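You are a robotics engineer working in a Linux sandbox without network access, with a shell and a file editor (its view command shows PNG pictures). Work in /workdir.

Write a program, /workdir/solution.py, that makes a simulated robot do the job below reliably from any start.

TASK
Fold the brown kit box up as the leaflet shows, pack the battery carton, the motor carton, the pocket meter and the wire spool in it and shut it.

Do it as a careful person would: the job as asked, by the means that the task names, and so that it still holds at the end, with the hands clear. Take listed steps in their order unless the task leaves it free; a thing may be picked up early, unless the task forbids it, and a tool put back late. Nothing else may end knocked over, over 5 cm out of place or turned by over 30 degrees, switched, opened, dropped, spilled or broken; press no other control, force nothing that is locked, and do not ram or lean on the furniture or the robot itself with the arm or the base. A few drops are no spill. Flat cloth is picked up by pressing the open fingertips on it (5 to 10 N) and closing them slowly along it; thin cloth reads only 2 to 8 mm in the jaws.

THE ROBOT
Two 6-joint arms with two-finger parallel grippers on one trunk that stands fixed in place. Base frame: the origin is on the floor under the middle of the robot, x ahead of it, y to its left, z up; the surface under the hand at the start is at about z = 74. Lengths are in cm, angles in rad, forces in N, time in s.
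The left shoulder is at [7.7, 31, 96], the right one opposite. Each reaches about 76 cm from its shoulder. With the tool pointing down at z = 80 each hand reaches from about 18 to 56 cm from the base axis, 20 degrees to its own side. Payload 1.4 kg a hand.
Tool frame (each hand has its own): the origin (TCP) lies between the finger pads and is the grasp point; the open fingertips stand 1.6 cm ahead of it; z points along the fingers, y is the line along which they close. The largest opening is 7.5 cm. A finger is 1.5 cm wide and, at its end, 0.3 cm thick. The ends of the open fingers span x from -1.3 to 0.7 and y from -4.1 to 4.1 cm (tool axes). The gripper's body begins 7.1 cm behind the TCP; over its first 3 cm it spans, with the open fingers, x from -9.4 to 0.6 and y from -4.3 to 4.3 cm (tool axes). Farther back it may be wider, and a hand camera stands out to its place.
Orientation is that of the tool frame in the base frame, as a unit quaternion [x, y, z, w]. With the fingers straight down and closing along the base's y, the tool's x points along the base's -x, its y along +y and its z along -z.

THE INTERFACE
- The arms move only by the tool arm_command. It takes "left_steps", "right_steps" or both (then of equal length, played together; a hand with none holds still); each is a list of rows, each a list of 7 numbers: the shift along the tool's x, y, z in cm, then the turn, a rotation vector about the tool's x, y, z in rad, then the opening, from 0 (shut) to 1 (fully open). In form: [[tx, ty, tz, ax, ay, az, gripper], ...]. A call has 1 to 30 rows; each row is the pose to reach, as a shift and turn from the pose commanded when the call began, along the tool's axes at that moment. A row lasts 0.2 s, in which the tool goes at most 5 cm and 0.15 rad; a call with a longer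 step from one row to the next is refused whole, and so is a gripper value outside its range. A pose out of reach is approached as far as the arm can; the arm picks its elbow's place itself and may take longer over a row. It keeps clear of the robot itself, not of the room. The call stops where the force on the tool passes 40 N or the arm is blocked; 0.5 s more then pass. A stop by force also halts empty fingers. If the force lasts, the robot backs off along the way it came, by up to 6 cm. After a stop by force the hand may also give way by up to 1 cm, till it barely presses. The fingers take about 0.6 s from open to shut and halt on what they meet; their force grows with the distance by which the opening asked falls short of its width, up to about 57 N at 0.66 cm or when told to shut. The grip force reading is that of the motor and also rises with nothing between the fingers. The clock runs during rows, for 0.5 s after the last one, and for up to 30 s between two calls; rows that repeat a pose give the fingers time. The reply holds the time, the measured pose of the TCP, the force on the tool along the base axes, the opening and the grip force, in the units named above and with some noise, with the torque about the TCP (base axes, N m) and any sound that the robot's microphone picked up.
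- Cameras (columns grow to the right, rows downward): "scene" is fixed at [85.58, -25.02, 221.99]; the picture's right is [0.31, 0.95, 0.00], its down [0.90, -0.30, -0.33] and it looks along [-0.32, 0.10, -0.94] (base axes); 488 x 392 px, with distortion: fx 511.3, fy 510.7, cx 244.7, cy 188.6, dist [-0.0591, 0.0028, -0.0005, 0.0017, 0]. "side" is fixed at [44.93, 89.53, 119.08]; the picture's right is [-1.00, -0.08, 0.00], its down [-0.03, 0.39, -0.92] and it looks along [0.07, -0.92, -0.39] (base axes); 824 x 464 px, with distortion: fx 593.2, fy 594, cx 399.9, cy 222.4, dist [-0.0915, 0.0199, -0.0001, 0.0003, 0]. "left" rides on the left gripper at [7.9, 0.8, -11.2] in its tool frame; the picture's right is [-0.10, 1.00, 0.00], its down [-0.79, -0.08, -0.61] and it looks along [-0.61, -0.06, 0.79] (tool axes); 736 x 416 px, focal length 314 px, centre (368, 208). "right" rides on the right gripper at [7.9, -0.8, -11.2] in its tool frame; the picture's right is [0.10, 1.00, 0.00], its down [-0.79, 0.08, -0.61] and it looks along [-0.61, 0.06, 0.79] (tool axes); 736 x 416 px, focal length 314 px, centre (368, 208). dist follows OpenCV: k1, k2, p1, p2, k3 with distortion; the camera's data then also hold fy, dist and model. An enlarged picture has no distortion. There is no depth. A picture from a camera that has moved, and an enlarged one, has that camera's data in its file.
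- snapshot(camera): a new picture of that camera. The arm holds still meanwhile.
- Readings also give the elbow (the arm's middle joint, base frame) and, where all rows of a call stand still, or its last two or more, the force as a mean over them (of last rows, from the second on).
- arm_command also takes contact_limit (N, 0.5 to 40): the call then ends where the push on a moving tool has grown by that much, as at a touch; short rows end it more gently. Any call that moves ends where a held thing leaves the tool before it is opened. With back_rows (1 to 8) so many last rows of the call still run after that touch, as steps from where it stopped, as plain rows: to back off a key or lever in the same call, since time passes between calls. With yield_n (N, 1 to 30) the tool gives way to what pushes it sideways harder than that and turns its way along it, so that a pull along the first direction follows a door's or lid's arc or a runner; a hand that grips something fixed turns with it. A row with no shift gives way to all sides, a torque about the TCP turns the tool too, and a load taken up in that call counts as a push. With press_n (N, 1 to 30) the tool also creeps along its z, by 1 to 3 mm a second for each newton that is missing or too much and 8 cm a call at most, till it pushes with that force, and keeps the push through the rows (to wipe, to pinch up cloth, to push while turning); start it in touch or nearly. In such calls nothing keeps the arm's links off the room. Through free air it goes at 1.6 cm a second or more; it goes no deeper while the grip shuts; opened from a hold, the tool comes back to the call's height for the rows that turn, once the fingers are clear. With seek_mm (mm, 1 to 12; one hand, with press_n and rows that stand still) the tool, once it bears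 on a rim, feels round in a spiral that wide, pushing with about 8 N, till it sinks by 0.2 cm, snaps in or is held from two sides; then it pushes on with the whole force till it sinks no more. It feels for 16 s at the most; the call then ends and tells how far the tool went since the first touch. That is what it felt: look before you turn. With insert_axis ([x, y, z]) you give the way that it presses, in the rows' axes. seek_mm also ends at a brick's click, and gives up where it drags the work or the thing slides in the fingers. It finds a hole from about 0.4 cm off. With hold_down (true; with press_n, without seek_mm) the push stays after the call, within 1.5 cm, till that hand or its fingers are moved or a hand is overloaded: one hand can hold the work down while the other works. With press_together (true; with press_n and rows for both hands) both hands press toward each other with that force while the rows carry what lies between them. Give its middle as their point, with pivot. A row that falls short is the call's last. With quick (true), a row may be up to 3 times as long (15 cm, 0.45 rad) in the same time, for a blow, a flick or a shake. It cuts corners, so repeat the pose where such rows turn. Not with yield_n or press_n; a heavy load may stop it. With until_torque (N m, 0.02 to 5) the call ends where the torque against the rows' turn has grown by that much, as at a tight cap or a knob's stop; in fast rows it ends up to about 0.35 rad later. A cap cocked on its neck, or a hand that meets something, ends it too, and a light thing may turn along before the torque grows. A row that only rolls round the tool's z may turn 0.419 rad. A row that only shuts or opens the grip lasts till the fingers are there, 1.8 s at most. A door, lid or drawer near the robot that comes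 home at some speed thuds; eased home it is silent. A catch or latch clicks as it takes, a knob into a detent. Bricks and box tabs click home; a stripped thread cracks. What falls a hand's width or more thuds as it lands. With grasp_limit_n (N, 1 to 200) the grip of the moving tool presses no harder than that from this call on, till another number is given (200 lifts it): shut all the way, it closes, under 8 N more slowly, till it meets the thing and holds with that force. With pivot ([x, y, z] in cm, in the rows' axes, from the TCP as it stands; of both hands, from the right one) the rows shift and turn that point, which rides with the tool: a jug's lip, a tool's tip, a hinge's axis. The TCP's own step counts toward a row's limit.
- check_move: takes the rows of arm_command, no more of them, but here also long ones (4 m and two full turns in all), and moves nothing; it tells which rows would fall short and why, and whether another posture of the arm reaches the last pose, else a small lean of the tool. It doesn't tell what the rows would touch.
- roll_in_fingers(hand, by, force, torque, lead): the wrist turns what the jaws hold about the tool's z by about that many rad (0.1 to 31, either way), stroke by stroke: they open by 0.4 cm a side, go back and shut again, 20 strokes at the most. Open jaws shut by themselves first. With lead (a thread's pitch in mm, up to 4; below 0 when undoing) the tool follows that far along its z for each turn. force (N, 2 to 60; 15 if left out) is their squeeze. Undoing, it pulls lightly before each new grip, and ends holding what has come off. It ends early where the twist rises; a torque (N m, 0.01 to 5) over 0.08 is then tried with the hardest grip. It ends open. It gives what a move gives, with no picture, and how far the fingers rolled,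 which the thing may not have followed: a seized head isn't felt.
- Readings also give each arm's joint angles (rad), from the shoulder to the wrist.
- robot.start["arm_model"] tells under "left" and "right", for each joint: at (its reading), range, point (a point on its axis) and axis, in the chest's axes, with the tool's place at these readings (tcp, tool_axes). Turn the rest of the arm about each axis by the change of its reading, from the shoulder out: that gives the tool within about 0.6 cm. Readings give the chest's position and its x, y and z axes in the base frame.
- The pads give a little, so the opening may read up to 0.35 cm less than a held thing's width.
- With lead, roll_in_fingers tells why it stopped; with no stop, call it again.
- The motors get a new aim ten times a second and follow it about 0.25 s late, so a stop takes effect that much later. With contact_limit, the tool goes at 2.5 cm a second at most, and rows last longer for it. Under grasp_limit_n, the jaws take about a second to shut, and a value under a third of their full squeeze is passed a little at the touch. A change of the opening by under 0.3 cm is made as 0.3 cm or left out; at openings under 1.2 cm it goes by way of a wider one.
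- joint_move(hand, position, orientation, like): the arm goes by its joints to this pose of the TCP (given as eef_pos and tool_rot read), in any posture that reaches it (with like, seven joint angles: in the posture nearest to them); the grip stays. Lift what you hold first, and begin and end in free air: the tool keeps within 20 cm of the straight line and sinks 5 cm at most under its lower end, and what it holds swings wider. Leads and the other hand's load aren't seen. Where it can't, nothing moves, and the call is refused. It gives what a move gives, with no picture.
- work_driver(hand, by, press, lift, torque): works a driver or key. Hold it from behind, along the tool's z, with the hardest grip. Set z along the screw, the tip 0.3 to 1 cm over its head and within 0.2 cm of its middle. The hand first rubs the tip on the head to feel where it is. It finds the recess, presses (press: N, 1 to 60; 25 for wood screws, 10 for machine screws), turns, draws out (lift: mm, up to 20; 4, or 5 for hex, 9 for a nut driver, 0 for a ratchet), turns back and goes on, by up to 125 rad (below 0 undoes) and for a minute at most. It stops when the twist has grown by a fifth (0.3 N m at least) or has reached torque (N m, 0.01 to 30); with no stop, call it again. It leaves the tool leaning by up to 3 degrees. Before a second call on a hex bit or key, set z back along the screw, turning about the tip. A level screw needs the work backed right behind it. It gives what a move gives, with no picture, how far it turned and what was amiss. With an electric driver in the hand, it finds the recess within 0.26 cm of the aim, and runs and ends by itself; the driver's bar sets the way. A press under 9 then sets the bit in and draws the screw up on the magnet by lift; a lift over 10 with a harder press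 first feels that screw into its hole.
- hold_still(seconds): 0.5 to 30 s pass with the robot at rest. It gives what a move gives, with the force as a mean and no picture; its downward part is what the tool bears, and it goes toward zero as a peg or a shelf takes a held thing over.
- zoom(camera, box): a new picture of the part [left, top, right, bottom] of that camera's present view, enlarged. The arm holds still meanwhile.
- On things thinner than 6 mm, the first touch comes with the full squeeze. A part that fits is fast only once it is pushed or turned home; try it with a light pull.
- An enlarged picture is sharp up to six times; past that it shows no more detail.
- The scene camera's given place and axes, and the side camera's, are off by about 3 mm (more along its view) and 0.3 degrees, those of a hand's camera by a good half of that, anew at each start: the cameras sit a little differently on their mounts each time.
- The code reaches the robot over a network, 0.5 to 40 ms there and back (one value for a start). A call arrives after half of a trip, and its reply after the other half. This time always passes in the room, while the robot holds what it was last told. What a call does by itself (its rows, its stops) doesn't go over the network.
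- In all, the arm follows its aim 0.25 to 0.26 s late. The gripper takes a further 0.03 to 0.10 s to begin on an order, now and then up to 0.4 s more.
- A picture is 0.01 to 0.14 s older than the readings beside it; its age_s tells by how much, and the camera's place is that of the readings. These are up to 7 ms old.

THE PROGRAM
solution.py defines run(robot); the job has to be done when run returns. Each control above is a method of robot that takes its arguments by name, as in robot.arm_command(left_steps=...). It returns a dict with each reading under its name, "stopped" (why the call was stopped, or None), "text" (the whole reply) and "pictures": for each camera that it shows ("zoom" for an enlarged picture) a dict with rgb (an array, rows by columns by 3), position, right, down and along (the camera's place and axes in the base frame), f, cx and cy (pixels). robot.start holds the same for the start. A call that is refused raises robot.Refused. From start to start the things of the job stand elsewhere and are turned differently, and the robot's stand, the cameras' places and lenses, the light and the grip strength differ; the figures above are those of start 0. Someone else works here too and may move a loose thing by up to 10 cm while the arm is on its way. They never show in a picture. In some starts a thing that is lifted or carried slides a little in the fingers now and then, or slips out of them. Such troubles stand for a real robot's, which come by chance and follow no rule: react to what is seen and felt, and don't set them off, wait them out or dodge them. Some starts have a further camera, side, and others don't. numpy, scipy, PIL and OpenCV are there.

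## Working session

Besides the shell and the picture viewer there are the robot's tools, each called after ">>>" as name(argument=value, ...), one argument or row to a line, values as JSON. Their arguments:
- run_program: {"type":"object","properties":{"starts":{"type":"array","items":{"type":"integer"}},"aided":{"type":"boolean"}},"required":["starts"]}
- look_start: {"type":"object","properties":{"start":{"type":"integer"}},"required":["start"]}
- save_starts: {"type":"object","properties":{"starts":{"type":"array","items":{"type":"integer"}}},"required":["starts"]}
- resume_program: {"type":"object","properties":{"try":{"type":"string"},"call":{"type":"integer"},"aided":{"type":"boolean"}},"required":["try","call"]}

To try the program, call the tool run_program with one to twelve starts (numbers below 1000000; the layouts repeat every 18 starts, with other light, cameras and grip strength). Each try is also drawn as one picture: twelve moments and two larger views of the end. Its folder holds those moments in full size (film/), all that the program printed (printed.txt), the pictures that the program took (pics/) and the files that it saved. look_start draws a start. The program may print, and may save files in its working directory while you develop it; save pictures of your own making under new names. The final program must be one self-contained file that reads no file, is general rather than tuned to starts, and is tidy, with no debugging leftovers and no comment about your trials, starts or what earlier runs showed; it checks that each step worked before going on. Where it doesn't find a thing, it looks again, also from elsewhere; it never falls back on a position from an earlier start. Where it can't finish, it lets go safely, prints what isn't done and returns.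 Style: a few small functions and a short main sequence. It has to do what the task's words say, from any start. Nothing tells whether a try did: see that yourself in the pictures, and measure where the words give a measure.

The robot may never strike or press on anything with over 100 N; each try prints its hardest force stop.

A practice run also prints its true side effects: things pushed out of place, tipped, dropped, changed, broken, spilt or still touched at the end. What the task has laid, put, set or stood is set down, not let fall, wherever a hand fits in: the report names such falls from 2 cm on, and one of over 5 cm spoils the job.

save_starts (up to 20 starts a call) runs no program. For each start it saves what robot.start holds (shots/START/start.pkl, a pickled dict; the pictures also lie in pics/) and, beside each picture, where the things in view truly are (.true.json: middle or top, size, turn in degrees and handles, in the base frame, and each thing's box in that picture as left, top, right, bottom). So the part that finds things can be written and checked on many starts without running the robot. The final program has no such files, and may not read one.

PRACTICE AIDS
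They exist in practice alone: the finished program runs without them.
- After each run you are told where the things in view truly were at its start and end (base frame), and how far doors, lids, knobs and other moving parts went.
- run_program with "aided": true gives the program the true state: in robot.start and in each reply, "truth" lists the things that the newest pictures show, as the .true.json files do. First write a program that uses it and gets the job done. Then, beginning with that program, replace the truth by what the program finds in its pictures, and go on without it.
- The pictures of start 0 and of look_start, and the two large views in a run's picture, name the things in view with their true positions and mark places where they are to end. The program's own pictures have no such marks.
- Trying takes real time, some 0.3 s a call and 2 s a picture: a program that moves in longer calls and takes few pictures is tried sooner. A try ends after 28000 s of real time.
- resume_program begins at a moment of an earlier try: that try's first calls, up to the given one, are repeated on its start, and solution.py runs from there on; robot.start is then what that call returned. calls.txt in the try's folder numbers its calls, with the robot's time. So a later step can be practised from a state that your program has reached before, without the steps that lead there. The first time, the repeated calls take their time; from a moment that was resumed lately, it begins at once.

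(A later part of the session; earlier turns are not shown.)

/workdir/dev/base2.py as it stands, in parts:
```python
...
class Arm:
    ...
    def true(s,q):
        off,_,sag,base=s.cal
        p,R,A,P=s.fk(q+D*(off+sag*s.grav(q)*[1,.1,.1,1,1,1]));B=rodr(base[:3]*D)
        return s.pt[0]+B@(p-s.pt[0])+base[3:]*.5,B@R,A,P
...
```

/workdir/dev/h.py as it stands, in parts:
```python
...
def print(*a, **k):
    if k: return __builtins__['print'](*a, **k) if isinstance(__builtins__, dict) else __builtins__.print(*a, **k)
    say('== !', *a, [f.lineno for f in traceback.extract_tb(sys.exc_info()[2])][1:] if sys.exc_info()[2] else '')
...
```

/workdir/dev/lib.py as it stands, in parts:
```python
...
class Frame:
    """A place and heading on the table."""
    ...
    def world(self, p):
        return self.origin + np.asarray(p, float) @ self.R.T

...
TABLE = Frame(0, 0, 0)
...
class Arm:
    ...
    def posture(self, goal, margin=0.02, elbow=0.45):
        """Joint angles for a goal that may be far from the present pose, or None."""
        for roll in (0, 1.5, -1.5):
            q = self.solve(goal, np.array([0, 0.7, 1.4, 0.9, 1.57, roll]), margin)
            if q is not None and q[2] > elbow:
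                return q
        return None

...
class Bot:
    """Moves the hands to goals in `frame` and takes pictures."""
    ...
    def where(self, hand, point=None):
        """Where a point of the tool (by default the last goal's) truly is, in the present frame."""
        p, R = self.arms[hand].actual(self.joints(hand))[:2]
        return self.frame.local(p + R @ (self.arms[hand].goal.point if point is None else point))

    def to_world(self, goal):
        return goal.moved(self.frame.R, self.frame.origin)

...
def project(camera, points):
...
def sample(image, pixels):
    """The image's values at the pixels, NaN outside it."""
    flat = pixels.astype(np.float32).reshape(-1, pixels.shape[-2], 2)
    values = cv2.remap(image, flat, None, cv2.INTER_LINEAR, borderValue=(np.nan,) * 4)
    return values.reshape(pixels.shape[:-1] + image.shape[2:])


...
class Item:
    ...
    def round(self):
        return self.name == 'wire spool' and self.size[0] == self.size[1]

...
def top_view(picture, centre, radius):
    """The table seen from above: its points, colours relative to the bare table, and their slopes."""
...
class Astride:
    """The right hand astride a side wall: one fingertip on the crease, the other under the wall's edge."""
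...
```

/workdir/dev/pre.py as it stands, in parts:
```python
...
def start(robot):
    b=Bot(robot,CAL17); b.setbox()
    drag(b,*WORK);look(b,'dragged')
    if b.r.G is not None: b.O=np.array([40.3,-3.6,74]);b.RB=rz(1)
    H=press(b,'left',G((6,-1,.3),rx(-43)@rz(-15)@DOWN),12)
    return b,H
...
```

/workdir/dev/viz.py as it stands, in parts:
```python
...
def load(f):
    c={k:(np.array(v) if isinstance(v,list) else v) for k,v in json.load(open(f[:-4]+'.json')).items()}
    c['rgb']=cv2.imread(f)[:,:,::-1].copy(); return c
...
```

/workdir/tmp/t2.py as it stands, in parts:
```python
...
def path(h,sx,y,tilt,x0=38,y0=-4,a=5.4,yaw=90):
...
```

```bash
cd /workdir; ls runs | tail -12; grep -E "^#(23[6-9]|24[0-5]) " runs/093_start20/log.txt | cut -c1-200; echo; grep -E "^#(31[8-9]|32[0-6]) " runs/093_start20/log.txt | cut -c1-200; echo; grep -E "^#(38[3-9]|39[0-2]) " runs/093_start20/log.txt | cut -c1-200; echo; grep -E "^#(21[6-9]|22[0-6]) " runs/093_start27/log.txt | cut -c1-200
```

```text
089_start10
089_start11
089_start3
090_start11
091_start11
092_start3
093_start18
093_start19
093_start20
093_start21
093_start27
093_start28
#236 <genexpr>.pinch_side:1030  B-0.7,0.1,0.1 y0 t0 |r g4.76 -9.5,5.8,0.1 e-0.7,-0.2,-0.2 F-2,0,13
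#237 <genexpr>.pinch_side:1031  B-0.7,0.1,0.1 y0 t0 |r g4.68 -9.6,5.7,0.0 e-0.7,-0.3,-0.3 F-3,-0,24
#238 <genexpr>.pinch_side:1032 RS=24 B-0.7,0.1,0.0 y0 t0 |r g4.60 -9.3,5.8,0.2 e-0.4,-0.2,-0.1 F-5,1,23
#239 <genexpr>.pinch_side:1036 wait  B-0.7,0.1,0.0 y0 t0
#240 <genexpr>.pinch_side:1037 RS=8 B-0.7,0.1,0.1 y0 t0 |r g5.38 -9.5,5.9,0.2 e-0.7,-0.1,-0.1 F2,3,7
#241 <genexpr>.pinch_side:1028  B-0.3,-0.1,0.0 y-1 t0 |r g7.06 -8.2,5.7,0.8 e-0.6,-0.3,-0.3 F2,2,-1
#242 <genexpr>.pinch_side:1029  B-0.3,-0.1,0.0 y-1 t0 |r g7.02 -8.0,5.8,0.1 e-0.5,-0.2,-0.2 F-5,-3,15
#243 !! ['stopped in row 3 (right hand): the force on the tool passed its limit at 40 N (the readings are from after the stop); the commanded pose is now the me'] stopped in row 3 (right hand): the fo
#243 <genexpr>.pinch_side:1030  B-0.8,0.0,0.0 y0 t0 |r g6.12 -11.7,5.8,1.9 e0.0,0.0,0.0 F1,5,0
#244 run.let_go:377  B-0.5,-0.1,0.0 y-1 t0 |r g4.72 -11.4,6.1,0.2 e0.1,0.2,0.1 F-0,1,2
#245 run.let_go:377  B-0.5,-0.1,0.0 y-1 t0 |r g7.49 -11.6,6.0,0.1 e0.0,0.2,0.0 F-1,0,1

#318 fold_ears.fold_ear:1122 RS=87 B-0.2,-0.1,0.0 y-0 t0 |l g0.20 -9.0,4.6,0.6 e-0.3,0.1,0.3 F-2,3,13
#319 fold_ears.fold_ear:1123  B-0.2,-0.1,0.1 y-0 t0 |r g0.00 -12.5,-11.4,6.2 e0.1,0.0,-0.3 F1,-0,0
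#320 fold_ears.fold_ear:1123  B-0.2,-0.1,0.1 y-0 t0 |r g0.00 -12.2,-11.2,2.0 e0.4,0.2,-0.4 F0,-1,2
#321 fold_ears.fold_ear:1124 RBE=160 |r g0.00 -7.0,-5.2,1.9 e-0.9,0.3,-0.5 F-3,-0,1
#322 fold_ears.fold_ear:1125 wait 
#323 fold_ears.fold_ear:1126 RBE=92 |r g0.00 -5.4,-11.4,6.4 e-0.1,0.1,-0.5 F0,-0,-2
#324 !! ['stopped in row 2 (left hand): the force on the tool passed its limit at 40 N (the readings are from after the stop); the commanded pose is now the mea'] stopped in row 2 (left hand): the for
#324 fold_ears.fold_ear:1127  B0.1,-0.2,0.0 y-0 t0 |l g2.96 -9.2,4.9,2.2 e0.0,0.0,0.0 F0,-1,-0
#325 fold_ears.let_go:377  B0.0,-0.2,0.1 y-0 t0 |r g0.00 -5.5,-11.3,6.4 e-0.1,0.2,-0.5 F-0,1,0
#326 fold_ears.let_go:377  B0.0,-0.2,0.1 y-0 t0 |r g1.48 -5.5,-11.3,6.4 e-0.1,0.2,-0.5 F-0,-0,-1

#383 fold_fron.get_under_fr:1165  B-0.4,-0.1,1.5 y0 t8 |l g0.00 1.0,18.7,0.0 e0.0,1.1,-0.3 F6,3,-2
#384 fold_fron.get_under_fr:1167 RS=85 B-0.1,0.0,0.5 y0 t3 |r g0.23 -8.8,2.1,2.6 e-0.1,0.1,-0.4 F1,-1,2
#385 fold_fron.get_under_fr:1168  B-0.1,0.0,0.2 y0 t1 |r g3.04 -8.8,2.1,2.6 e0.0,0.1,-0.4 F-1,-1,1
#386 fold_fron.hold_far_sid:1177  B-0.1,0.0,0.2 y0 t1 |r g3.04 -8.8,2.2,7.3 e-0.1,0.1,-0.7 F1,1,-1
#387 fold_fron.hold_far_sid:1177  B-0.1,0.0,0.2 y0 t1 |r g7.49 3.8,0.0,7.8 e0.1,0.0,-0.2 F-3,-0,-0
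#388 fold_fron.hold_far_sid:1177  B-0.1,0.0,0.2 y0 t1 |r g7.49 3.7,0.2,1.2 e0.0,0.2,-0.1 F-0,0,1
#389 fold_fron.hold_far_sid:1178 FW=3 |r g7.49 3.7,-0.3,0.1 e0.0,-0.3,-0.2 F-3,-1,20
#390 !! ['stopped in row 2 (right hand): the force on the tool passed its limit at 40 N (the readings are from after the stop); the commanded pose is now the me'] stopped in row 2 (right hand): the fo
#390 fold_fron.hold_far_sid:1179 LS=70 |r g6.55 7.0,-0.6,2.4 e0.0,0.0,0.0 F3,0,-1
#391 run.let_go:377  B-0.7,-0.3,0.1 y0 t0 |r g5.15 7.2,0.1,0.7 e0.2,-0.4,-0.3 F1,-1,1
#392 run.let_go:377 LS=67 B-0.9,-0.3,0.0 y0 t0 |r g7.49 7.5,0.2,0.8 e0.5,-0.3,-0.2 F1,0,0

#216 run.let_go:377  B-0.6,0.2,0.1 y0 t0 |l g7.49 -11.7,59.7,20.0 e0.0,0.0,0.0 F0,-1,-1
#217 run.let_go:377  B-0.6,0.2,0.1 y0 t0 |l g7.49 -11.7,59.7,23.9 e0.1,0.1,-0.1 F2,1,1
#218 run.let_go:380  B-0.6,0.2,0.1 y0 t0 |l g7.49 24.9,50.9,20.0 e-0.1,-0.1,0.0 F2,1,1
#221 fold_far_.raise_side:1044  |r g6.88 7.6,-4.1,7.4 e0.1,-0.1,0.4 F3,0,-0
#222 fold_far_.raise_side:1044  |r g6.88 7.6,-4.1,2.2 e0.1,-0.1,0.4 F0,0,1
#223 <genexpr>.pinch_side:1028  |r g6.88 7.7,-4.0,1.4 e0.1,0.0,0.3 F11,4,-2
#224 !! ['stopped in row 3 (right hand): the force on the tool passed its limit at 40 N (the readings are from after the stop); the commanded pose is now the me'] stopped in row 3 (right hand): the fo
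#224 <genexpr>.pinch_side:1029  |r g6.88 11.0,-3.7,1.9 e0.0,0.0,0.0 F-1,1,-0
#225 run.let_go:377  |r g6.88 10.9,-3.7,0.1 e0.0,0.0,0.0 F-0,-1,1
#226 run.let_go:377  |r g7.47 10.8,-3.7,0.1 e-0.2,-0.1,0.0 F-3,-1,-0
```

```bash
cd /workdir; ./V 093 "== " 160 40
```

```text
--- 093_start18
== calibrate call 0 t=0
== choose_workplace call 110 t=0
== clear_table call 112 t=0
== ! clear_table: there is no way to move the pocket meter [955, 867]
== ! clear_table: there is no way to move the pocket meter [955, 867]
== ! clear_table: there is no way to move the pocket meter [955, 867]
== ! clear_table: there is no way to move the pocket meter [955, 867]
== FAIL clear_table GivenUp()  [('attempt', 1484)]
== END BW=0 FW=0 IW=0 LBE=0 LFE=0 LLWg=0 LS=0 L=0 LF=0 RBE=0 RFE=0 RLWg=0 RS=0 WT=-0
--- 093_start19
== calibrate call 0 t=0
== choose_workplace call 110 t=0
== clear_table call 112 t=0
== fold_far_side call 156 t=0
== fold_near_side call 195 t=348
== crease_near_side call 226 t=420
== fold_ears call 241 t=458
== fold_front call 297 t=617
== lock_front call 333 t=683
== ! lock_front: the tabs did not click [1227]
== ! lock_front: the tabs did not click [1227]
== ! lock_front: the tabs did not click [1227]
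== ! lock_front: the tabs did not click [1227]
== FAIL lock_front GivenUp()  [('attempt', 1484)]
== END BW=0 FW=49 IW=59 LBE=90 LFE=97 LLWg=0 LS=74 L=0 LF=0 RBE=92 RFE=86 RLWg=0 RS=86 WT=51
--- 093_start20
== calibrate call 0 t=0
== choose_workplace call 109 t=0
== clear_table call 111 t=0
== ! clear_table: the battery carton is not in the jaws [955, 866, 891, 916, 908, 286]
== fold_far_side call 190 t=0
== fold_near_side call 228 t=421
== ! fold_near_side: stopped in row 3 (right hand): the force on the tool passed its limit at 40 N (the readings are from after the stop)
== crease_near_side call 281 t=548
== fold_ears call 296 t=583
== ! fold_ear: stopped in row 2 (left hand): the force on the tool passed its limit at 40 N (the readings are from after the stop)
== fold_front call 371 t=788
== ! fold_front: stopped in row 2 (right hand): the force on the tool passed its limit at 40 N (the readings are from after the stop)
== lock_front call 431 t=896
== ! lock_front: the tabs did not click [1227]
== ! lock_front: the tabs did not click [1227]
== ! lock_front: the tabs did not click [1227]
== ! lock_front: the tabs did not click [1227]
== FAIL lock_front GivenUp()  [('attempt', 1484)]
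== END BW=0 FW=48 IW=58 LBE=90 LFE=91 LLWg=1 LS=73 L=0 LF=0 RBE=96 RFE=86 RLWg=0 RS=86 WT=50
--- 093_start21
== calibrate call 0 t=0
== choose_workplace call 106 t=0
== clear_table call 108 t=0
== ! clear_table: a finger came down on the pocket meter [955, 866, 890, 900]
== fold_far_side call 187 t=0
== ! fold_far_side: the right hand cannot reach [ 51.6 -13.6  74.6] [1074, 270, 263]
== ! fold_far_side: the right hand cannot reach [ 50.3 -13.4  74.6] [1074, 270, 263]
== ! fold_far_side: stopped in row 11 (right hand): the arm was blocked
== fold_near_side call 344 t=610
== ! fold_near_side: a side wall is not in the jaws [1085, 1057, 282, 286]
== ! fold_near_side: the box is not to be seen [1083, 977, 961, 566]
== ! fold_near_side: the box is not to be seen [1083, 977, 961, 566]
== ! fold_near_side: the box is not to be seen [1083, 977, 961, 566]
== FAIL fold_near_side GivenUp()  [('attempt', 1484)]
== END BW=0 FW=1 IW=0 LBE=-1 LFE=-1 LLWg=0 LS=77 L=0 LF=0 RBE=0 RFE=1 RLWg=0 RS=0 WT=0
--- 093_start27
== calibrate call 0 t=0
== choose_workplace call 105 t=0
== clear_table call 107 t=0
== fold_far_side call 169 t=0
== ! fold_far_side: the right hand cannot reach [ 50.9 -10.7  74.6] [1074, 270, 263]
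== ! fold_far_side: stopped in row 3 (right hand): the force on the tool passed its limit at 40 N (the readings are from after the stop)
== ! fold_far_side: the right hand cannot reach [ 50.2 -10.6  74.6] [1074, 270, 263]
== ! fold_far_side: the right hand cannot reach [ 50.  -10.8  74.6] [1074, 270, 263]
== FAIL fold_far_side GivenUp()  [('attempt', 1484)]
== END BW=0 FW=0 IW=0 LBE=0 LFE=0 LLWg=0 LS=78 L=0 LF=0 RBE=0 RFE=0 RLWg=0 RS=0 WT=-0
--- 093_start28
== calibrate call 0 t=0
== choose_workplace call 107 t=0
== clear_table call 109 t=0
== fold_far_side call 176 t=0
== fold_near_side call 215 t=386
== crease_near_side call 246 t=459
== fold_ears call 261 t=495
== fold_front call 317 t=654
== lock_front call 352 t=719
== ! lock_front: the tabs did not click [1227]
== ! lock_front: the tabs did not click [1227]
== ! lock_front: the tabs did not click [1227]
== ! lock_front: the tabs did not click [1227]
== FAIL lock_front GivenUp()  [('attempt', 1484)]
== END BW=0 FW=47 IW=59 LBE=91 LFE=92 LLWg=1 LS=75 L=0 LF=0 RBE=91 RFE=87 RLWg=0 RS=90 WT=50
```

```bash
cd /workdir; sed -n '/== fold_near_side/,/== ! fold_near/p' runs/093_start21/log.txt | cut -c1-150; cat dev/dry2.py; ls runs/093_start21; cat runs/093_start21/report.txt 2>/dev/null | head -30
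```

```text
== fold_near_side call 344 t=610
#345 look_at_w.look:960  B-1.1,-0.6,0.1 y0 t0 |r g2.96 48.9,-11.9,8.0 e-0.5,-0.1,-1.0 F6,4,-0
#346 look_at_w.look:960  B-1.1,-0.6,0.1 y0 t0 |r g2.96 25.3,-52.2,20.5 e0.3,-0.2,0.5 F2,-2,0
#348 fold_near.raise_side:1044  |r g6.86 -8.1,5.9,7.2 e-0.6,-0.1,0.2 F0,-1,0
#349 fold_near.raise_side:1044  |r g6.86 -8.4,5.8,2.0 e-0.9,-0.2,0.2 F-0,0,1
#350 <genexpr>.pinch_side:1028  |r g6.86 -8.4,5.8,0.9 e-0.9,-0.2,-0.2 F3,3,-2
#351 <genexpr>.pinch_side:1029  B-1.3,-0.1,4.4 y0 t32 |r g6.83 -8.9,5.7,-0.1 e-1.3,-0.3,-0.3 F-1,0,12
#352 !! ['heard: thud, thud'] None
#352 <genexpr>.pinch_side:1030  B5.3,1.8,-73.9 y-45 t0 |r g4.64 -11.5,4.4,-2.4 e-2.7,-1.6,-2.7 F0,-0,2
#353 <genexpr>.pinch_side:1031  B5.3,1.8,-73.9 y-45 t0 |r g3.43 -13.5,3.1,-4.3 e-4.6,-2.9,-4.5 F0,1,0
#354 <genexpr>.pinch_side:1032  B5.3,1.8,-73.9 y-45 t0 |r g3.39 -10.7,4.5,-3.8 e-1.9,-1.5,-4.1 F-6,0,3
#355 <genexpr>.pinch_side:1037  B5.3,1.8,-73.9 y-45 t0 |r g5.42 -10.8,5.1,-1.1 e-2.0,-0.9,-1.4 F1,2,-2
#356 <genexpr>.pinch_side:1028  B5.3,1.8,-73.9 y-45 t0 |r g6.98 -8.4,5.7,1.1 e-0.8,-0.3,0.0 F1,-0,-0
#357 <genexpr>.pinch_side:1029  B5.3,1.8,-73.9 y-45 t0 |r g6.98 -10.0,4.4,-2.5 e-2.5,-1.6,-2.7 F1,2,-0
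#358 <genexpr>.pinch_side:1030  B5.3,1.8,-73.9 y-45 t0 |r g4.56 -11.4,4.2,-2.5 e-2.7,-1.8,-2.8 F0,1,0
#359 <genexpr>.pinch_side:1031  B5.3,1.8,-73.9 y-45 t0 |r g3.51 -13.4,3.0,-4.1 e-4.6,-3.0,-4.4 F-0,0,-0
#360 <genexpr>.pinch_side:1032  B5.3,1.8,-73.9 y-45 t0 |r g3.47 -10.7,4.5,-3.8 e-1.9,-1.5,-4.1 F-5,1,2
#361 <genexpr>.pinch_side:1037  B5.3,1.8,-73.9 y-45 t0 |r g5.38 -11.0,5.0,-1.3 e-2.1,-1.0,-1.5 F-0,-0,-1
#362 <genexpr>.pinch_side:1028  B5.3,1.8,-73.9 y-45 t0 |r g6.98 -8.5,5.6,1.0 e-0.9,-0.4,-0.1 F1,1,-2
#363 <genexpr>.pinch_side:1029  B5.3,1.8,-73.9 y-45 t0 |r g6.94 -8.7,5.5,-0.1 e-1.1,-0.5,-0.4 F-1,-1,13
#364 <genexpr>.pinch_side:1030  B5.3,1.8,-73.9 y-45 t0 |r g4.56 -11.4,4.1,-2.5 e-2.6,-1.9,-2.7 F-1,1,0
#365 <genexpr>.pinch_side:1031  B5.3,1.8,-73.9 y-45 t0 |r g3.67 -13.3,3.0,-4.0 e-4.4,-3.0,-4.3 F-0,-1,1
#366 <genexpr>.pinch_side:1032  B5.3,1.8,-73.9 y-45 t0 |r g3.63 -10.9,4.5,-3.8 e-2.0,-1.5,-4.1 F-9,-1,4
#367 <genexpr>.pinch_side:1037  B5.3,1.8,-73.9 y-45 t0 |r g5.46 -10.9,5.2,-1.1 e-2.1,-0.8,-1.4 F4,4,-2
#368 fold_near.raise_side:1049  B5.3,1.8,-73.9 y-45 t0 |r g2.65 -12.8,3.8,-3.4 e-3.9,-2.2,-3.7 F-3,-2,2
#369 fold_near.raise_side:1056  B5.3,1.8,-73.9 y-45 t0 |r g3.63 -12.3,2.7,-1.7 e-3.4,-3.3,-2.0 F2,3,-2
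#370 fold_near.raise_side:1057  B5.3,1.8,-73.9 y-45 t0 |r g0.00 -14.0,1.2,-2.7 e-5.1,-4.8,-3.0 F-1,0,1
== ! fold_near_side: a side wall is not in the jaws [1085, 1057, 282, 286]
"""kinematic dry run of the fold steps: dry2.py FIRST LAST [x0 ...]"""
import sys,pickle,json,time,traceback,glob;sys.path.insert(0,'/workdir/dev')
import lib,dry
from lib import *
class R: Refused=ValueError
GAP={'roll_front_over':.86,'clamp':.86,'carry_tray':.86,'pinch_side':4.5}
def gap(s,h):
    for f in traceback.extract_stack()[::-1]:
        if f.name in GAP: return GAP[f.name]
    return .25
LOG={}
class A:
    def __init__(s,a,h): s.fk=a.actual;s.h=h
def play(s,paths,grip=None):
    f=[x for x in traceback.extract_stack() if x.filename.endswith('lib.py') and x.name not in('move','swing','hop','rise','park','look','settle','take')][-1];L=LOG.setdefault(f.name,[99,9,'',99,''])
    for stage in zip(*paths.values()):
        for h,(q,g) in zip(paths,stage):
            a=s.arms[h];a.q,a.goal,a.sent=q,g,q;c=a.command(q,g);m=np.minimum(np.minimum(q,c)-a.limits[:,0],a.limits[:,1]-np.maximum(q,c));m[2]=min(m[2],c[2]-.3)
            if m.min()<L[1]: L[1:3]=m.min(),'%s J%d:%d'%(h[0],m.argmin()+1,f.lineno)
        G=dry.gaps(*[dry.spheres(A(a,h),a.q,a.goal.gap/7.5) for h,a in s.arms.items()])
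        if G[0]<L[0]: L[0]=G[0];L[4]=f.lineno
        L[3]=min(L[3],G[1],G[2])
Bot.play=play;Bot.gap=gap;Bot.wait=lambda s,t:None;Bot.joints=lambda s,h:s.arms[h].q
def fb(bot,edges): bot.frame=bot.box;return bot.box
lib.find_box=fb;lib.bring_within_reach=lambda b:fb(b,0)
STEPS=[s for s,_ in STEPS];names=[s.__name__ for s in STEPS];lib.attempt=lambda b,s,*a:s(b,*a);Bot.check=lambda *a:None;lib.find_lid=lambda b:(b.park('right'),(37,10))[1];Bot.scene_picture=lambda *a:(_ for _ in ()).throw(Trouble('pic'))
for x in map(float,sys.argv[3:] or (35,39)):
    r=R();r.start=pickle.load(open('/workdir/shots/17/start.pkl','rb'));bot=Bot(r);bot.heard='click click';bot.box=bot.workplace=Frame(x,-8,0);LOG.clear()
    for h,a in bot.arms.items(): a.goal=Goal(TABLE.world(PARK[h]),DOWN,OPEN);a.q=a.posture(a.goal)
    for st in STEPS[names.index(sys.argv[1]):names.index(sys.argv[2])+1]:
        if st.__name__=='pack': continue
        try: st(bot)
        except Trouble as e:
            print(x,st.__name__,e,[(f.name,f.lineno) for f in traceback.extract_tb(e.__traceback__)][1:-1])
            for h,a in bot.arms.items(): a.goal=Goal(TABLE.world(PARK[h]),DOWN,OPEN);a.q=a.posture(a.goal)
    print(x,'; '.join('%s %s%s%s'%(k,'arm%.1f:%s '%(v[0],v[4]) if v[0]<2 else '','lim%.2f %s '%(v[1],v[2]) if v[1]<.15 else '','plate%.1f'%v[3] if v[3]<2.5 else '') for k,v in LOG.items() if v[0]<2 or v[1]<.15 or v[3]<2.5))
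calls.txt
film
film.png
log.txt
pics
pics.pkl
printed.txt
solution.py
stages.pkl
```

```bash
cd /workdir; ./B final; python3 dev/dry2.py fold_near_side raise_lid 40 41 42 43 44; python3 - <<'E'
import json,glob
d=json.load(open(glob.glob('/workdir/shots/3/pics/*scene.true.json')[0]))
for t in (d if isinstance(d,list) else d.get('things',d)): print(t if isinstance(t,str) else {k:t[k] for k in t if k in('name','centre','size','yaw')})
E
```

```text
40.0 roll_front_over arm1.0:1205 ; raise_lid lim0.09 r J4:1298 
41.0 roll_front_over arm1.0:1205 ; raise_lid lim0.09 r J4:1298 
42.0 roll_front_over arm1.0:1205 ; raise_lid lim0.09 r J4:1298 
43.0 look_at_workplace lim0.11 l J3:977 ; fold_ear lim0.11 l J3:1127 ; roll_front_over arm1.0:1205 lim0.11 l J4:1210 ; raise_lid lim0.08 r J4:1298 
44.0 fold_ears the left hand cannot reach [53.2 -3.5 80.3] [('fold_ears', 1133), ('<lambda>', 26), ('fold_ear', 1127), ('move', 270)]
44.0 fold_front the left hand cannot reach [45.  3. 82.] [('fold_front', 1233), ('roll_front_over', 1210), ('move', 270)]
44.0 fold_ear lim-0.06 l J3:1121 ; roll_front_over arm1.0:1205 lim-0.04 l J3:1205 ; raise_lid lim0.07 r J4:1298 
{'name': 'brown kit box', 'centre': [48.1, -15.3, 74.1], 'size': [17.3, 18.3, 0.3], 'yaw': -175.0}
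{'name': 'battery carton', 'centre': [38.4, 19.2, 74.8], 'size': [5.9, 5.2, 1.6], 'yaw': 78.0}
{'name': 'brown kit box inside', 'size': [14.6, 14.6], 'yaw': -175.0}
{'name': 'motor carton', 'centre': [42.7, 9.0, 75.1], 'size': [5.5, 3.2, 2.2], 'yaw': -166.0}
{'name': 'pocket meter', 'centre': [55.1, 16.1, 75.0], 'size': [6.2, 3.4, 2.0], 'yaw': 149.0}
{'name': 'wire spool', 'centre': [55.1, 24.9, 75.0], 'size': [4.2, 4.2, 2.1], 'yaw': -73.0}
{'name': 'brown kit box right front ear', 'centre': [36.0, -4.6, 74.1]}
{'name': 'brown kit box right side', 'centre': [37.0, -16.3, 74.1]}
{'name': 'brown kit box front wall', 'centre': [47.0, -3.8, 74.1]}
{'name': 'brown kit box wall top', 'centre': [46.8, -1.1, 74.1]}
{'name': 'brown kit box inner wall', 'centre': [46.5, 1.6, 74.1]}
{'name': 'brown kit box right back ear', 'centre': [38.1, -27.8, 74.1]}
{'name': 'brown kit box back wall', 'centre': [49.1, -26.8, 74.1]}
{'name': 'brown kit box left front ear', 'centre': [58.0, -2.6, 74.1]}
{'name': 'brown kit box left side', 'centre': [59.1, -14.3, 74.1]}
{'name': 'brown kit box right lid wing', 'centre': [40.1, -39.1, 74.1]}
```

```bash
cd /workdir; cat dev/w2.py; ls shots
```

```text
import sys,pickle;sys.path.insert(0,'/workdir/dev')
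from lib import *
tiles=[]
for s in range(18):
    st=pickle.load(open(f'/workdir/shots/{s}/start.pkl','rb'));c=st['pictures']['scene']
    k=5.2;x,y=np.meshgrid(np.arange(30,70,1/k),np.arange(40,-40,-1/k));g=np.stack([x,y,0*x+74],-1)
    im=np.nan_to_num(sample(c['rgb'].astype(np.float32),project(c,g)));im=(im*200/np.percentile(im,90)).clip(0,255).astype(np.uint8).copy()
    for p,col in (((40,1,-28),(255,0,0)),((42,8,-9),(0,160,0)),((41,0,0),(0,0,255))):
        P=Frame(*p).world([(8.8,9.3,0),(8.8,-9.3,0),(-8.8,-9.3,0),(-8.8,9.3,0)]);cv2.polylines(im,[np.c_[(P[:,0]-30)*k,(40-P[:,1])*k].astype(np.int32)],True,col,1)
    cv2.putText(im,str(s),(3,14),0,.5,(0,0,0),2);tiles.append(im)
cv2.imwrite('tmp/a.png',np.vstack([np.hstack(tiles[:9]),np.hstack(tiles[9:])])[...,::-1])
0
1
10
11
12
13
14
15
16
17
2
3
4
5
6
7
8
9
```

```bash
cd /workdir; cat > dev/w3.py <<'E'
import sys,pickle;sys.path.insert(0,'/workdir/dev')
from lib import *
tiles=[]
for s in range(18):
    st=pickle.load(open(f'/workdir/shots/{s}/start.pkl','rb'));c=st['pictures']['scene']
    k=3.4;x,y=np.meshgrid(np.arange(10,70,1/k),np.arange(60,-70,-1/k));g=np.stack([x,y,0*x+74],-1)
    im=np.nan_to_num(sample(c['rgb'].astype(np.float32),project(c,g)));im=(im*200/np.percentile(im,90)).clip(0,255).astype(np.uint8).copy()
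    for xx in (20,30,40,50,60): im[::6,int((xx-10)*k)]=(255,0,0)
    cv2.putText(im,str(s),(3,14),0,.5,(255,255,0),2);tiles.append(im)
cv2.imwrite('tmp/a.png',np.vstack([np.hstack(tiles[:9]),np.hstack(tiles[9:])])[...,::-1])
E
python3 dev/w3.py
```

```text
(no output)
```

View /workdir/tmp/a.png

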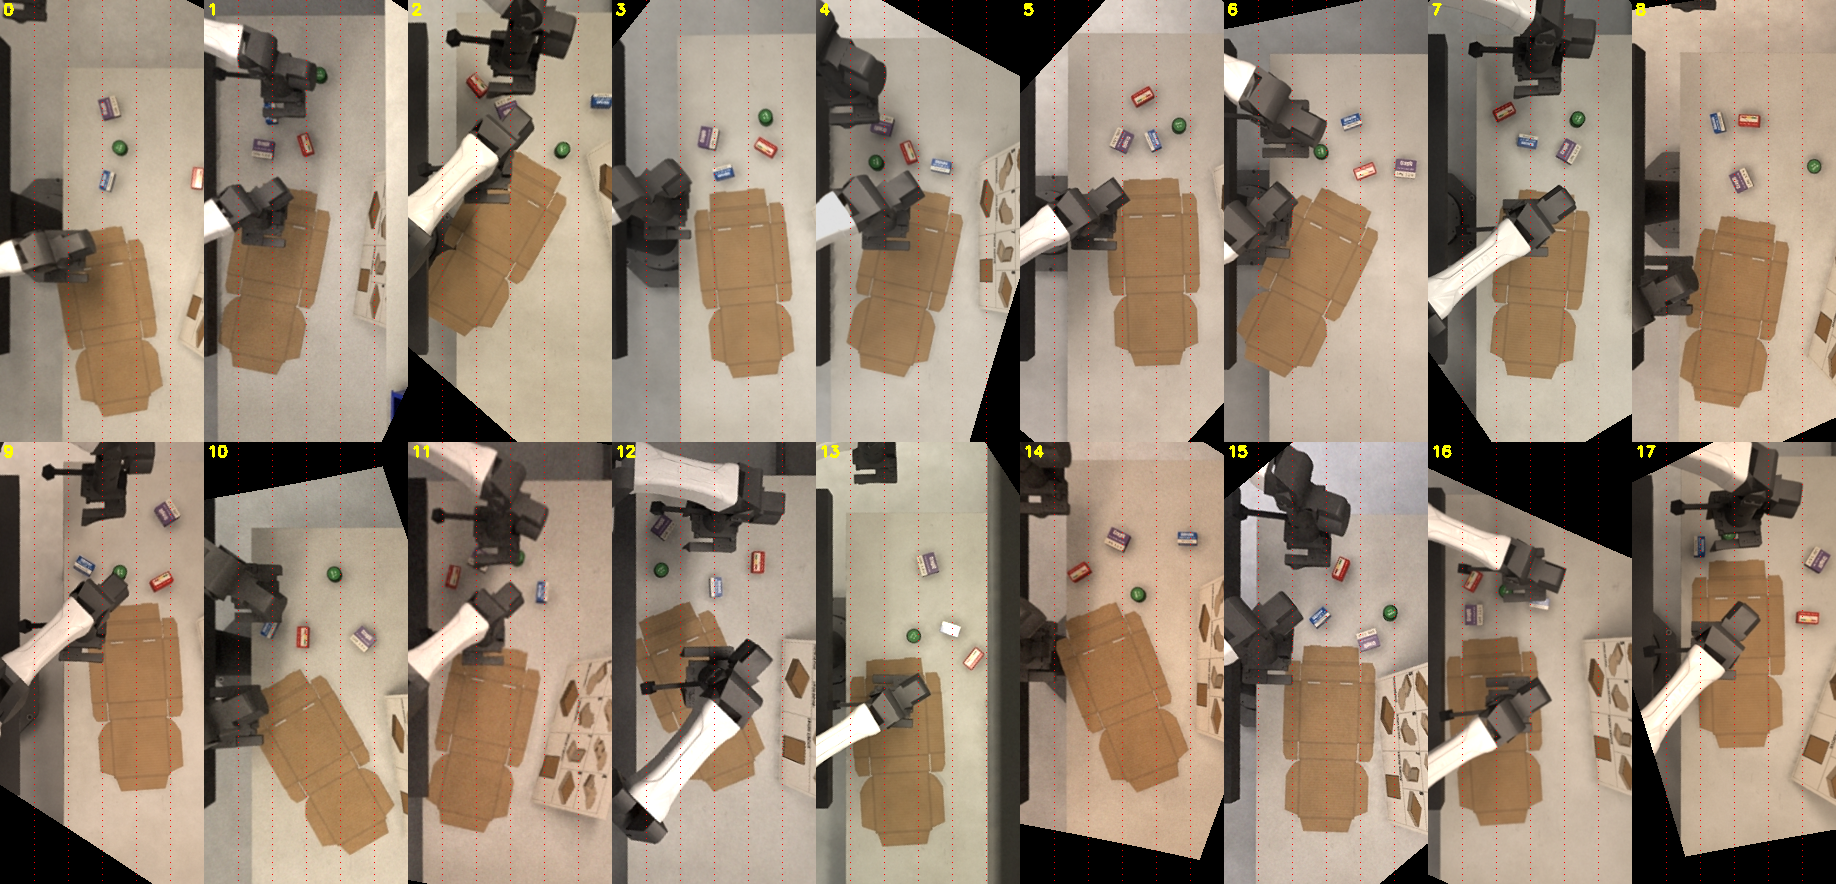

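```bash
cd /workdir; cat runs/0[6-9]*/log.txt | grep '!!' | sed -E "s/.*\] //; s/row [0-9]+/row N/; s/(left|right) hand/H/; s/[0-9.]+ (cm|N)/# \1/g" | sort | uniq -c | sort -rn | cut -c1-420 | head; cat > dev/t5.py <<'E'
import sys,pickle;sys.path.insert(0,'/workdir/dev')
from lib import *
for s in range(18):
    st=pickle.load(open(f'/workdir/shots/{s}/start.pkl','rb'));c=st['pictures']['scene']
    grid,hsv,slopes=top_view(c,TABLE.world((42,0,0)),50)
    across=cv2.GaussianBlur(slopes[0],(0,0),3)
    prof=abs(np.median(across,0)).max(-1); x=grid[0,:,0]
    k=(x>12)&(x<36)
    pk=[(round(x[i],1),round(prof[i]*1000,1)) for i in np.where(k)[0] if prof[i]>0.0015 and prof[i]==prof[i-8:i+9].max()]
    print(s,pk,'far %.1f'%(prof[(x>33)&(x<45)].max()*1000))
class R: pass
r=R();r.start=st;bot=Bot(r)
for y in (-8,-20):
  for x in range(36,45):
    bot.frame=Frame(x,y,0);j=Astride(1,-4,90,.1)
    o=[bot.arms['right'].posture(bot.to_world(g),.02,0.1) for g in (j(-3,7,0,inset=1.3),j(-12,.3,0,0,0),j(0,.3,0,0,0))]
    print(x,y,[None if q is None else round(q[2],2) for q in o],end='; ')
  print()
E
python3 dev/t5.py
```

```text
     11 stopped in row N (H): the force on the tool passed its limit at # N (the readings are from after the stop); the commanded pose is now the measured one
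     10 stopped in row N (H): the held thing left the tool; the commanded pose is now the measured one
      8 None
      1 stopped in row N (H): the arm was blocked; the commanded pose is now the measured one
0 [(np.float64(13.2), np.float32(110.4)), (np.float64(18.5), np.float32(3.9)), (np.float64(28.8), np.float32(6.2)), (np.float64(31.9), np.float32(2.1))] far 1.9
1 [(np.float64(13.9), np.float32(82.4)), (np.float64(26.9), np.float32(2.4)), (np.float64(31.2), np.float32(2.6))] far 3.9
2 [(np.float64(15.9), np.float32(76.2)), (np.float64(23.4), np.float32(3.2)), (np.float64(31.0), np.float32(2.9))] far 1.8
3 [(np.float64(14.4), np.float32(90.4)), (np.float64(18.9), np.float32(2.9)), (np.float64(29.6), np.float32(11.5))] far 1.9
4 [(np.float64(14.4), np.float32(64.0)), (np.float64(24.0), np.float32(3.0)), (np.float64(26.8), np.float32(1.5)), (np.float64(31.8), np.float32(1.8))] far 1.5
5 [(np.float64(12.4), np.float32(4.0)), (np.float64(14.6), np.float32(123.5)), (np.float64(23.8), np.float32(8.4)), (np.float64(31.9), np.float32(3.0))] far 1.9
6 [(np.float64(13.9), np.float32(63.8)), (np.float64(16.2), np.float32(2.0)), (np.float64(23.2), np.float32(1.9)), (np.float64(30.9), np.float32(3.0)), (np.float64(34.1), np.float32(1.6))] far 1.6
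7 [(np.float64(12.1), np.float32(1.6)), (np.float64(15.6), np.float32(62.9)), (np.float64(24.1), np.float32(50.7)), (np.float64(31.1), np.float32(2.5))] far 2.0
8 [(np.float64(13.9), np.float32(108.0)), (np.float64(24.6), np.float32(2.6)), (np.float64(31.6), np.float32(2.9))] far 1.4
9 [(np.float64(12.4), np.float32(1.7)), (np.float64(15.8), np.float32(74.2)), (np.float64(28.8), np.float32(22.1))] far 1.0
10 [(np.float64(13.5), np.float32(22.5)), (np.float64(24.8), np.float32(4.7)), (np.float64(32.9), np.float32(3.5))] far 2.8
11 [(np.float64(15.8), np.float32(83.5)), (np.float64(19.5), np.float32(2.9)), (np.float64(22.6), np.float32(2.0)), (np.float64(31.9), np.float32(2.3)), (np.float64(35.0), np.float32(2.2))] far 3.4
12 [(np.float64(13.2), np.float32(3.0)), (np.float64(16.9), np.float32(86.4)), (np.float64(21.0), np.float32(3.0)), (np.float64(27.5), np.float32(2.1)), (np.float64(31.5), np.float32(3.9)), (np.float64(33.5), np.float32(2.6))] far 2.6
13 [(np.float64(14.6), np.float32(48.1)), (np.float64(18.9), np.float32(18.5)), (np.float64(32.1), np.float32(2.1))] far 1.2
14 [(np.float64(13.0), np.float32(134.5)), (np.float64(24.1), np.float32(10.0)), (np.float64(31.2), np.float32(4.8))] far 2.4
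15 [(np.float64(12.5), np.float32(8.2)), (np.float64(15.0), np.float32(73.3)), (np.float64(19.1), np.float32(2.7)), (np.float64(28.1), np.float32(19.4)), (np.float64(32.6), np.float32(4.9))] far 3.8
16 [(np.float64(15.0), np.float32(88.3)), (np.float64(20.1), np.float32(3.6)), (np.float64(22.4), np.float32(1.7)), (np.float64(35.6), np.float32(2.0))] far 4.3
17 [(np.float64(15.6), np.float32(10.1)), (np.float64(17.0), np.float32(6.4)), (np.float64(24.4), np.float32(35.5))] far 1.5
36 -8 [np.float64(1.24), np.float64(1.08), np.float64(1.46)]; 37 -8 [np.float64(1.17), np.float64(0.99), np.float64(1.4)]; 38 -8 [np.float64(1.08), np.float64(0.89), np.float64(1.34)]; 39 -8 [np.float64(0.99), np.float64(0.77), np.float64(1.27)]; 40 -8 [np.float64(0.89), np.float64(0.61), np.float64(1.2)]; 41 -8 [np.float64(0.77), None, np.float64(1.12)]; 42 -8 [np.float64(0.61), None, np.float64(1.03)]; 43 -8 [np.float64(0.24), None, np.float64(0.93)]; 44 -8 [None, None, np.float64(0.82)]; 
36 -20 [np.float64(1.52), np.float64(1.38), np.float64(1.72)]; 37 -20 [np.float64(1.45), np.float64(1.31), np.float64(1.66)]; 38 -20 [np.float64(1.38), np.float64(1.23), np.float64(1.6)]; 39 -20 [np.float64(1.31), np.float64(1.15), np.float64(1.54)]; 40 -20 [np.float64(1.23), np.float64(1.06), np.float64(1.48)]; 41 -20 [np.float64(1.15), np.float64(0.96), np.float64(1.41)]; 42 -20 [np.float64(1.06), np.float64(0.84), np.float64(1.34)]; 43 -20 [np.float64(0.96), np.float64(0.7), np.float64(1.26)]; 44 -20 [np.float64(0.84), np.float64(0.48), np.float64(1.18)]; 
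```

```bash
cd /workdir; grep -E "^#(32[3-9]|33[0-6]) " runs/093_start19/log.txt | sed -E "s/^(#[0-9]+) [a-z_<>]+\./\1 /" | cut -c1-190; echo; grep -E "^#(35[3-9]|36[0-9]|370) " runs/089_start11/log.txt | sed -E "s/^(#[0-9]+) [a-z_<>]+\./\1 /" | cut -c1-190
```

```text
#323 roll_front_o:1205 FW=86 IW=15 RFE=89 RS=90 WT=94 B-0.2,-0.8,0.0 y-0 t0 |l g4.16 0.8,9.4,3.6 e-0.2,0.1,-0.7 F-1,1,5 |r g5.17 3.4,-0.3,0.2 e-0.3,-0.3,-0.1 F3,-0,17
#324 roll_front_o:1205 IW=31 WT=92 B-0.2,-0.8,0.0 y-0 t0 |l g3.86 0.8,9.3,3.4 e-0.2,0.0,-0.2 F-1,0,6 |r g5.17 3.4,-0.3,0.3 e-0.3,-0.3,0.0 F-1,-1,19
#325 roll_front_o:1205 FW=88 IW=40 WT=97 B-0.2,-0.8,0.0 y-0 t0 |l g3.30 0.9,8.9,2.4 e-0.1,-0.5,-0.3 F2,-2,4 |r g5.15 3.4,-0.3,0.3 e-0.3,-0.3,0.0 F-0,-2,18
#326 roll_front_o:1205 IW=47 B-0.2,-0.8,0.0 y-0 t0 |l g3.63 0.9,8.7,0.1 e-0.1,-0.7,-1.9 F3,-3,5 |r g5.15 3.4,-0.3,0.2 e-0.3,-0.3,-0.1 F1,-2,17
#327 roll_front_o:1205  B-0.2,-0.8,0.0 y-0 t0 |l g3.90 0.8,8.9,0.0 e-0.2,-0.5,-0.3 F-2,3,16 |r g5.15 3.4,-0.3,0.2 e-0.3,-0.3,-0.1 F1,-2,18
#328 !! ['stopped in row 4 (left hand): the held thing left the tool; the commanded pose is now the measured one'] stopped in row 4 (left hand): the held thing left the tool; the commanded p
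#329 roll_front_o:1205 IW=79 WT=85 B-0.2,-0.8,0.0 y-0 t0 |l g2.14 0.8,8.5,0.2 e-0.2,-0.9,-0.2 F-7,7,2 |r g5.14 3.6,-0.2,0.2 e-0.1,-0.2,-0.1 F2,-2,20
#329 roll_front_o:1205  B-0.2,-0.8,0.0 y-0 t0 |l g2.14 0.8,8.5,0.2 e-0.2,-0.9,-0.2 F-7,7,2 |r g5.14 3.6,-0.2,0.2 e-0.1,-0.2,-0.1 F2,-2,20
#330 roll_front_o:1207 IW=109 WT=72 B-0.2,-0.8,0.0 y-0 t0 |l g0.86 0.8,8.6,0.3 e-0.2,-0.8,-0.1 F3,-3,-1
#331 roll_front_o:1208  B-0.2,-0.8,0.0 y-0 t0 |l g0.86 0.8,8.6,0.2 e-0.2,-0.8,-0.2 F1,-1,1
#332 roll_front_o:1209  B-0.2,-0.8,0.0 y-0 t0 |l g3.78 1.0,8.6,0.9 e0.0,0.1,-0.1 F-6,5,1
#333 roll_front_o:1210  B-0.3,-0.8,0.0 y-0 t0 |l g3.78 1.0,13.5,7.8 e0.0,0.0,-0.2 F-7,6,-0 |r g5.95 4.1,0.0,0.7 e0.4,0.0,0.4 F0,-1,3
#334 look:960  B-0.3,-0.8,0.0 y-0 t0 |l g3.78 38.8,5.1,8.7 e0.0,0.0,-0.3 F6,-4,-2
#335 look:960  B-0.3,-0.8,0.0 y-0 t0 |l g3.78 25.2,50.9,20.0 e0.2,-0.1,0.0 F1,0,-1
#336 look:960 FW=50 IW=58 LFE=85 LS=77 RFE=86 RS=86 WT=50 B-1.1,-0.8,0.1 y1 t0 |r g5.95 43.7,-8.4,8.0 e-0.4,-0.2,-1.0 F-2,-0,-3

#353 roll_front_o:1150 IW=32 B-0.2,-0.5,0.0 y0 t0 |l g3.33 0.9,9.0,2.8 e-0.1,-0.3,0.2 F-0,-1,6 |r g5.13 3.6,-0.2,0.2 e-0.1,-0.2,-0.1 F-1,-1,17
#354 roll_front_o:1150 FW=88 IW=49 B-0.2,-0.5,0.0 y0 t0 |l g3.57 1.0,9.0,0.2 e0.0,-0.4,-1.8 F2,-2,4 |r g5.13 3.7,-0.2,0.2 e0.0,-0.2,-0.1 F-1,-2,17
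#355 roll_front_o:1150  B-0.2,-0.5,0.0 y0 t0 |l g3.86 0.9,9.2,0.1 e-0.1,-0.2,-0.2 F-2,3,16 |r g5.13 3.7,-0.2,0.2 e0.0,-0.2,-0.1 F0,-3,16
#356 roll_front_o:1150 IW=68 WT=93 B-0.2,-0.5,0.0 y0 t0 |l g2.44 1.0,8.6,0.3 e0.0,-0.8,-0.1 F6,-5,-0 |r g5.13 3.6,-0.2,0.2 e-0.1,-0.2,-0.1 F1,-3,16
#357 roll_front_o:1152 IW=108 WT=72 B-0.2,-0.5,0.0 y0 t0 |l g0.84 1.0,8.7,0.4 e0.0,-0.7,-0.1 F4,-3,-2
#358 roll_front_o:1153  B-0.2,-0.5,0.0 y0 t0 |l g0.90 1.0,8.6,0.4 e0.0,-0.8,-0.1 F4,-2,1
#359 roll_front_o:1154 IW=103 WT=76 B-0.2,-0.5,0.0 y0 t0 |l g3.71 0.8,8.7,0.8 e-0.2,0.2,-0.2 F0,-1,-1
#360 roll_front_o:1155  B-0.2,-0.5,0.0 y0 t0 |l g3.71 0.9,13.5,7.9 e-0.1,0.0,-0.1 F7,-5,-1 |r g5.83 3.9,0.0,0.6 e0.2,0.0,0.3 F1,-1,2
#361 look:921  B-0.2,-0.5,0.0 y0 t0 |l g3.71 36.7,5.2,8.6 e-0.3,0.1,-0.4 F0,-0,-1
#362 look:921  B-0.2,-0.5,0.0 y0 t0 |l g3.71 25.3,50.7,20.2 e0.3,-0.3,0.2 F-3,-1,-0
#363 look:921  B-0.2,-0.5,0.0 y0 t0 |r g5.83 42.1,-8.2,8.7 e-0.2,0.0,-0.3 F-5,-2,-1
#364 look:921  B-0.2,-0.5,0.0 y0 t0 |r g5.83 25.1,-51.8,20.0 e0.1,0.2,0.0 F-0,1,-1
#366 lock_front:1164  |l g0.00 0.2,8.7,7.2 e0.2,0.1,0.2 F-2,1,1
#367 lock_front:1164  |l g0.00 0.2,8.5,6.4 e0.2,-0.1,0.3 F-0,-1,0
#368 !! ['heard: click, click'] None
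#368 lock_front:1166 IW=98 WT=81 |l g0.00 -0.3,8.7,5.0 e-0.3,0.1,-0.1 F1,-1,10
#369 lock_front:1166 IW=90 WT=90 |l g0.00 -0.3,8.7,4.8 e-0.3,0.1,-0.3 F2,-1,17
#370 lock_front:1166  |l g0.00 -0.3,8.8,4.7 e-0.3,0.2,-0.4 F-1,-1,25
```

```bash
cd /workdir; grep "== END" runs/09[012]*/log.txt runs/089*/log.txt | cut -c1-200; grep -E "LS=" runs/093_start19/log.txt | sed -E "s/^(#[0-9]+) [a-z_<>]+\.([a-z_]+:[0-9]+) .*(LS=[0-9]+).*/\1 \2 \3/" | tr '\n' ';'; python3 - <<'E'
import pickle
o=pickle.load(open('/workdir/runs/091_start11/stages.pkl','rb'))
for n,t in o['shut']['T'].items():
    if 'now' in t: print(n,{k:v for k,v in t.items() if k not in('name','centre','pivot','box','bbox','pixels','axis','size','yaw','tilt')})
E
```

```text
runs/090_start11/log.txt:== END BW=36 FW=90 IW=89 LBE=90 LFE=90 LLWg=0 LS=89 L=4 LF=1 RBE=90 RFE=90 RLWg=0 RS=90 WT=91
runs/091_start11/log.txt:== END BW=88 FW=89 IW=91 LBE=89 LFE=90 LLWg=86 LS=89 L=94 LF=85 RBE=90 RFE=90 RLWg=88 RS=90 WT=88
runs/089_start10/log.txt:== END BW=-0 FW=-0 IW=0 LBE=0 LFE=-0 LLWg=0 LS=0 L=0 LF=0 RBE=0 RFE=-0 RLWg=0 RS=0 WT=-0
runs/089_start11/log.txt:== END BW=10 FW=90 IW=90 LBE=90 LFE=90 LLWg=1 LS=89 L=66 LF=1 RBE=90 RFE=90 RLWg=0 RS=90 WT=91
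runs/089_start3/log.txt:== END BW=-0 FW=-0 IW=0 LBE=0 LFE=-0 LLWg=0 LS=0 L=0 LF=0 RBE=0 RFE=-0 RLWg=0 RS=0 WT=-0
#165 pinch_side:1032 LS=24;#167 pinch_side:1037 LS=8;#172 pinch_side:1032 LS=33;#173 pinch_side:1034 LS=48;#175 pinch_side:1037 LS=22;#176 raise_side:1049 LS=18;#177 raise_side:1052 LS=64;#179 raise_side:1054 LS=34;#180 raise_side:1049 LS=51;#181 raise_side:1052 LS=114;#183 raise_side:1054 LS=64;#186 raise_side:1057 LS=90;#187 raise_side:1058 LS=120;#189 raise_side:1060 LS=91;#190 fold_far_sid:1074 LS=78;#195 leave_side:1065 LS=70;#249 fold_ear:1122 LS=88;#255 fold_ear:1127 LS=70;#277 fold_ear:1122 LS=86;#283 fold_ear:1127 LS=70;#316 hold_far_sid:1179 LS=90;#336 look:960 LS=77;#341 lock_front:1222 LS=90;#342 lock_front:1222 LS=92;#344 lock_front:1223 LS=75;#347 lock_front:1222 LS=86;#348 lock_front:1222 LS=92;#350 lock_front:1223 LS=75;#353 lock_front:1222 LS=85;#354 lock_front:1222 LS=92;#356 lock_front:1223 LS=74;#368 lock_front:1222 LS=82;#369 lock_front:1222 LS=92;#371 lock_front:1223 LS=74;#374 lock_front:1222 LS=84;#375 lock_front:1222 LS=92;#377 lock_front:1223 LS=74;#380 lock_front:1222 LS=84;#381 lock_front:1222 LS=92;#383 lock_front:1223 LS=74;#395 lock_front:1222 LS=82;#396 lock_front:1222 LS=92;#398 lock_front:1223 LS=74;#401 lock_front:1222 LS=87;#402 lock_front:1222 LS=92;#404 lock_front:1223 LS=74;#407 lock_front:1222 LS=84;#408 lock_front:1222 LS=92;#410 lock_front:1223 LS=74;#422 lock_front:1222 LS=82;#423 lock_front:1222 LS=92;#425 lock_front:1223 LS=74;#428 lock_front:1222 LS=84;#429 lock_front:1222 LS=92;#431 lock_front:1223 LS=74;#434 lock_front:1222 LS=85;#435 lock_front:1222 LS=92;#437 lock_front:1223 LS=74;== END BW=0 FW=49 IW=59 LBE=90 LFE=97 LLWg=0 LS=74 L=-0 LF=0 RBE=92 RFE=86 RLWg=0 RS=86 WT=51;right front ear {'handles': [[35.7, 14.9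, 76.1]], 'moves': 'turns', 'now': 89.6, 'shut_open': [90.0, 0.0]}
front wall {'moves': 'turns', 'now': 89.4, 'shut_open': [90.0, 0.0]}
wall top {'moves': 'turns', 'now': 88.3, 'shut_open': [90.0, 0.0]}
inner wall {'handles': [[39.1, 14.4, 75.0]], 'moves': 'turns', 'now': 90.8, 'shut_open': [90.0, 0.0]}
right side {'moves': 'turns', 'now': 90.1, 'shut_open': [90.0, 0.0]}
left front ear {'handles': [[42.6, 14.8, 75.6]], 'moves': 'turns', 'now': 89.6, 'shut_open': [90.0, 0.0]}
right back ear {'handles': [[35.1, -2.8, 76.1]], 'moves': 'turns', 'now': 90.2, 'shut_open': [90.0, 0.0]}
left side {'moves': 'turns', 'now': 89.2, 'shut_open': [90.0, 0.0]}
back wall {'moves': 'turns', 'now': 35.1, 'shut_open': [90.0, 0.0]}
left back ear {'handles': [[42.9, -2.8, 75.6]], 'moves': 'turns', 'now': 90.0, 'shut_open': [90.0, 0.0]}
lid flap {'handles': [[38.9, -17.0, 92.9]], 'moves': 'turns', 'now': 65.2, 'shut_open': [90.0, 0.0]}
lid {'moves': 'turns', 'now': 14.2, 'shut_open': [90.0, 0.0]}
right lid wing {'handles': [[30.5, -11.1, 86.6]], 'moves': 'turns', 'now': 86.2, 'shut_open': [90.0, 0.0]}
left lid wing {'handles': [[47.4, -11.3, 86.6]], 'moves': 'turns', 'now': 86.2, 'shut_open': [90.0, 0.0]}
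```

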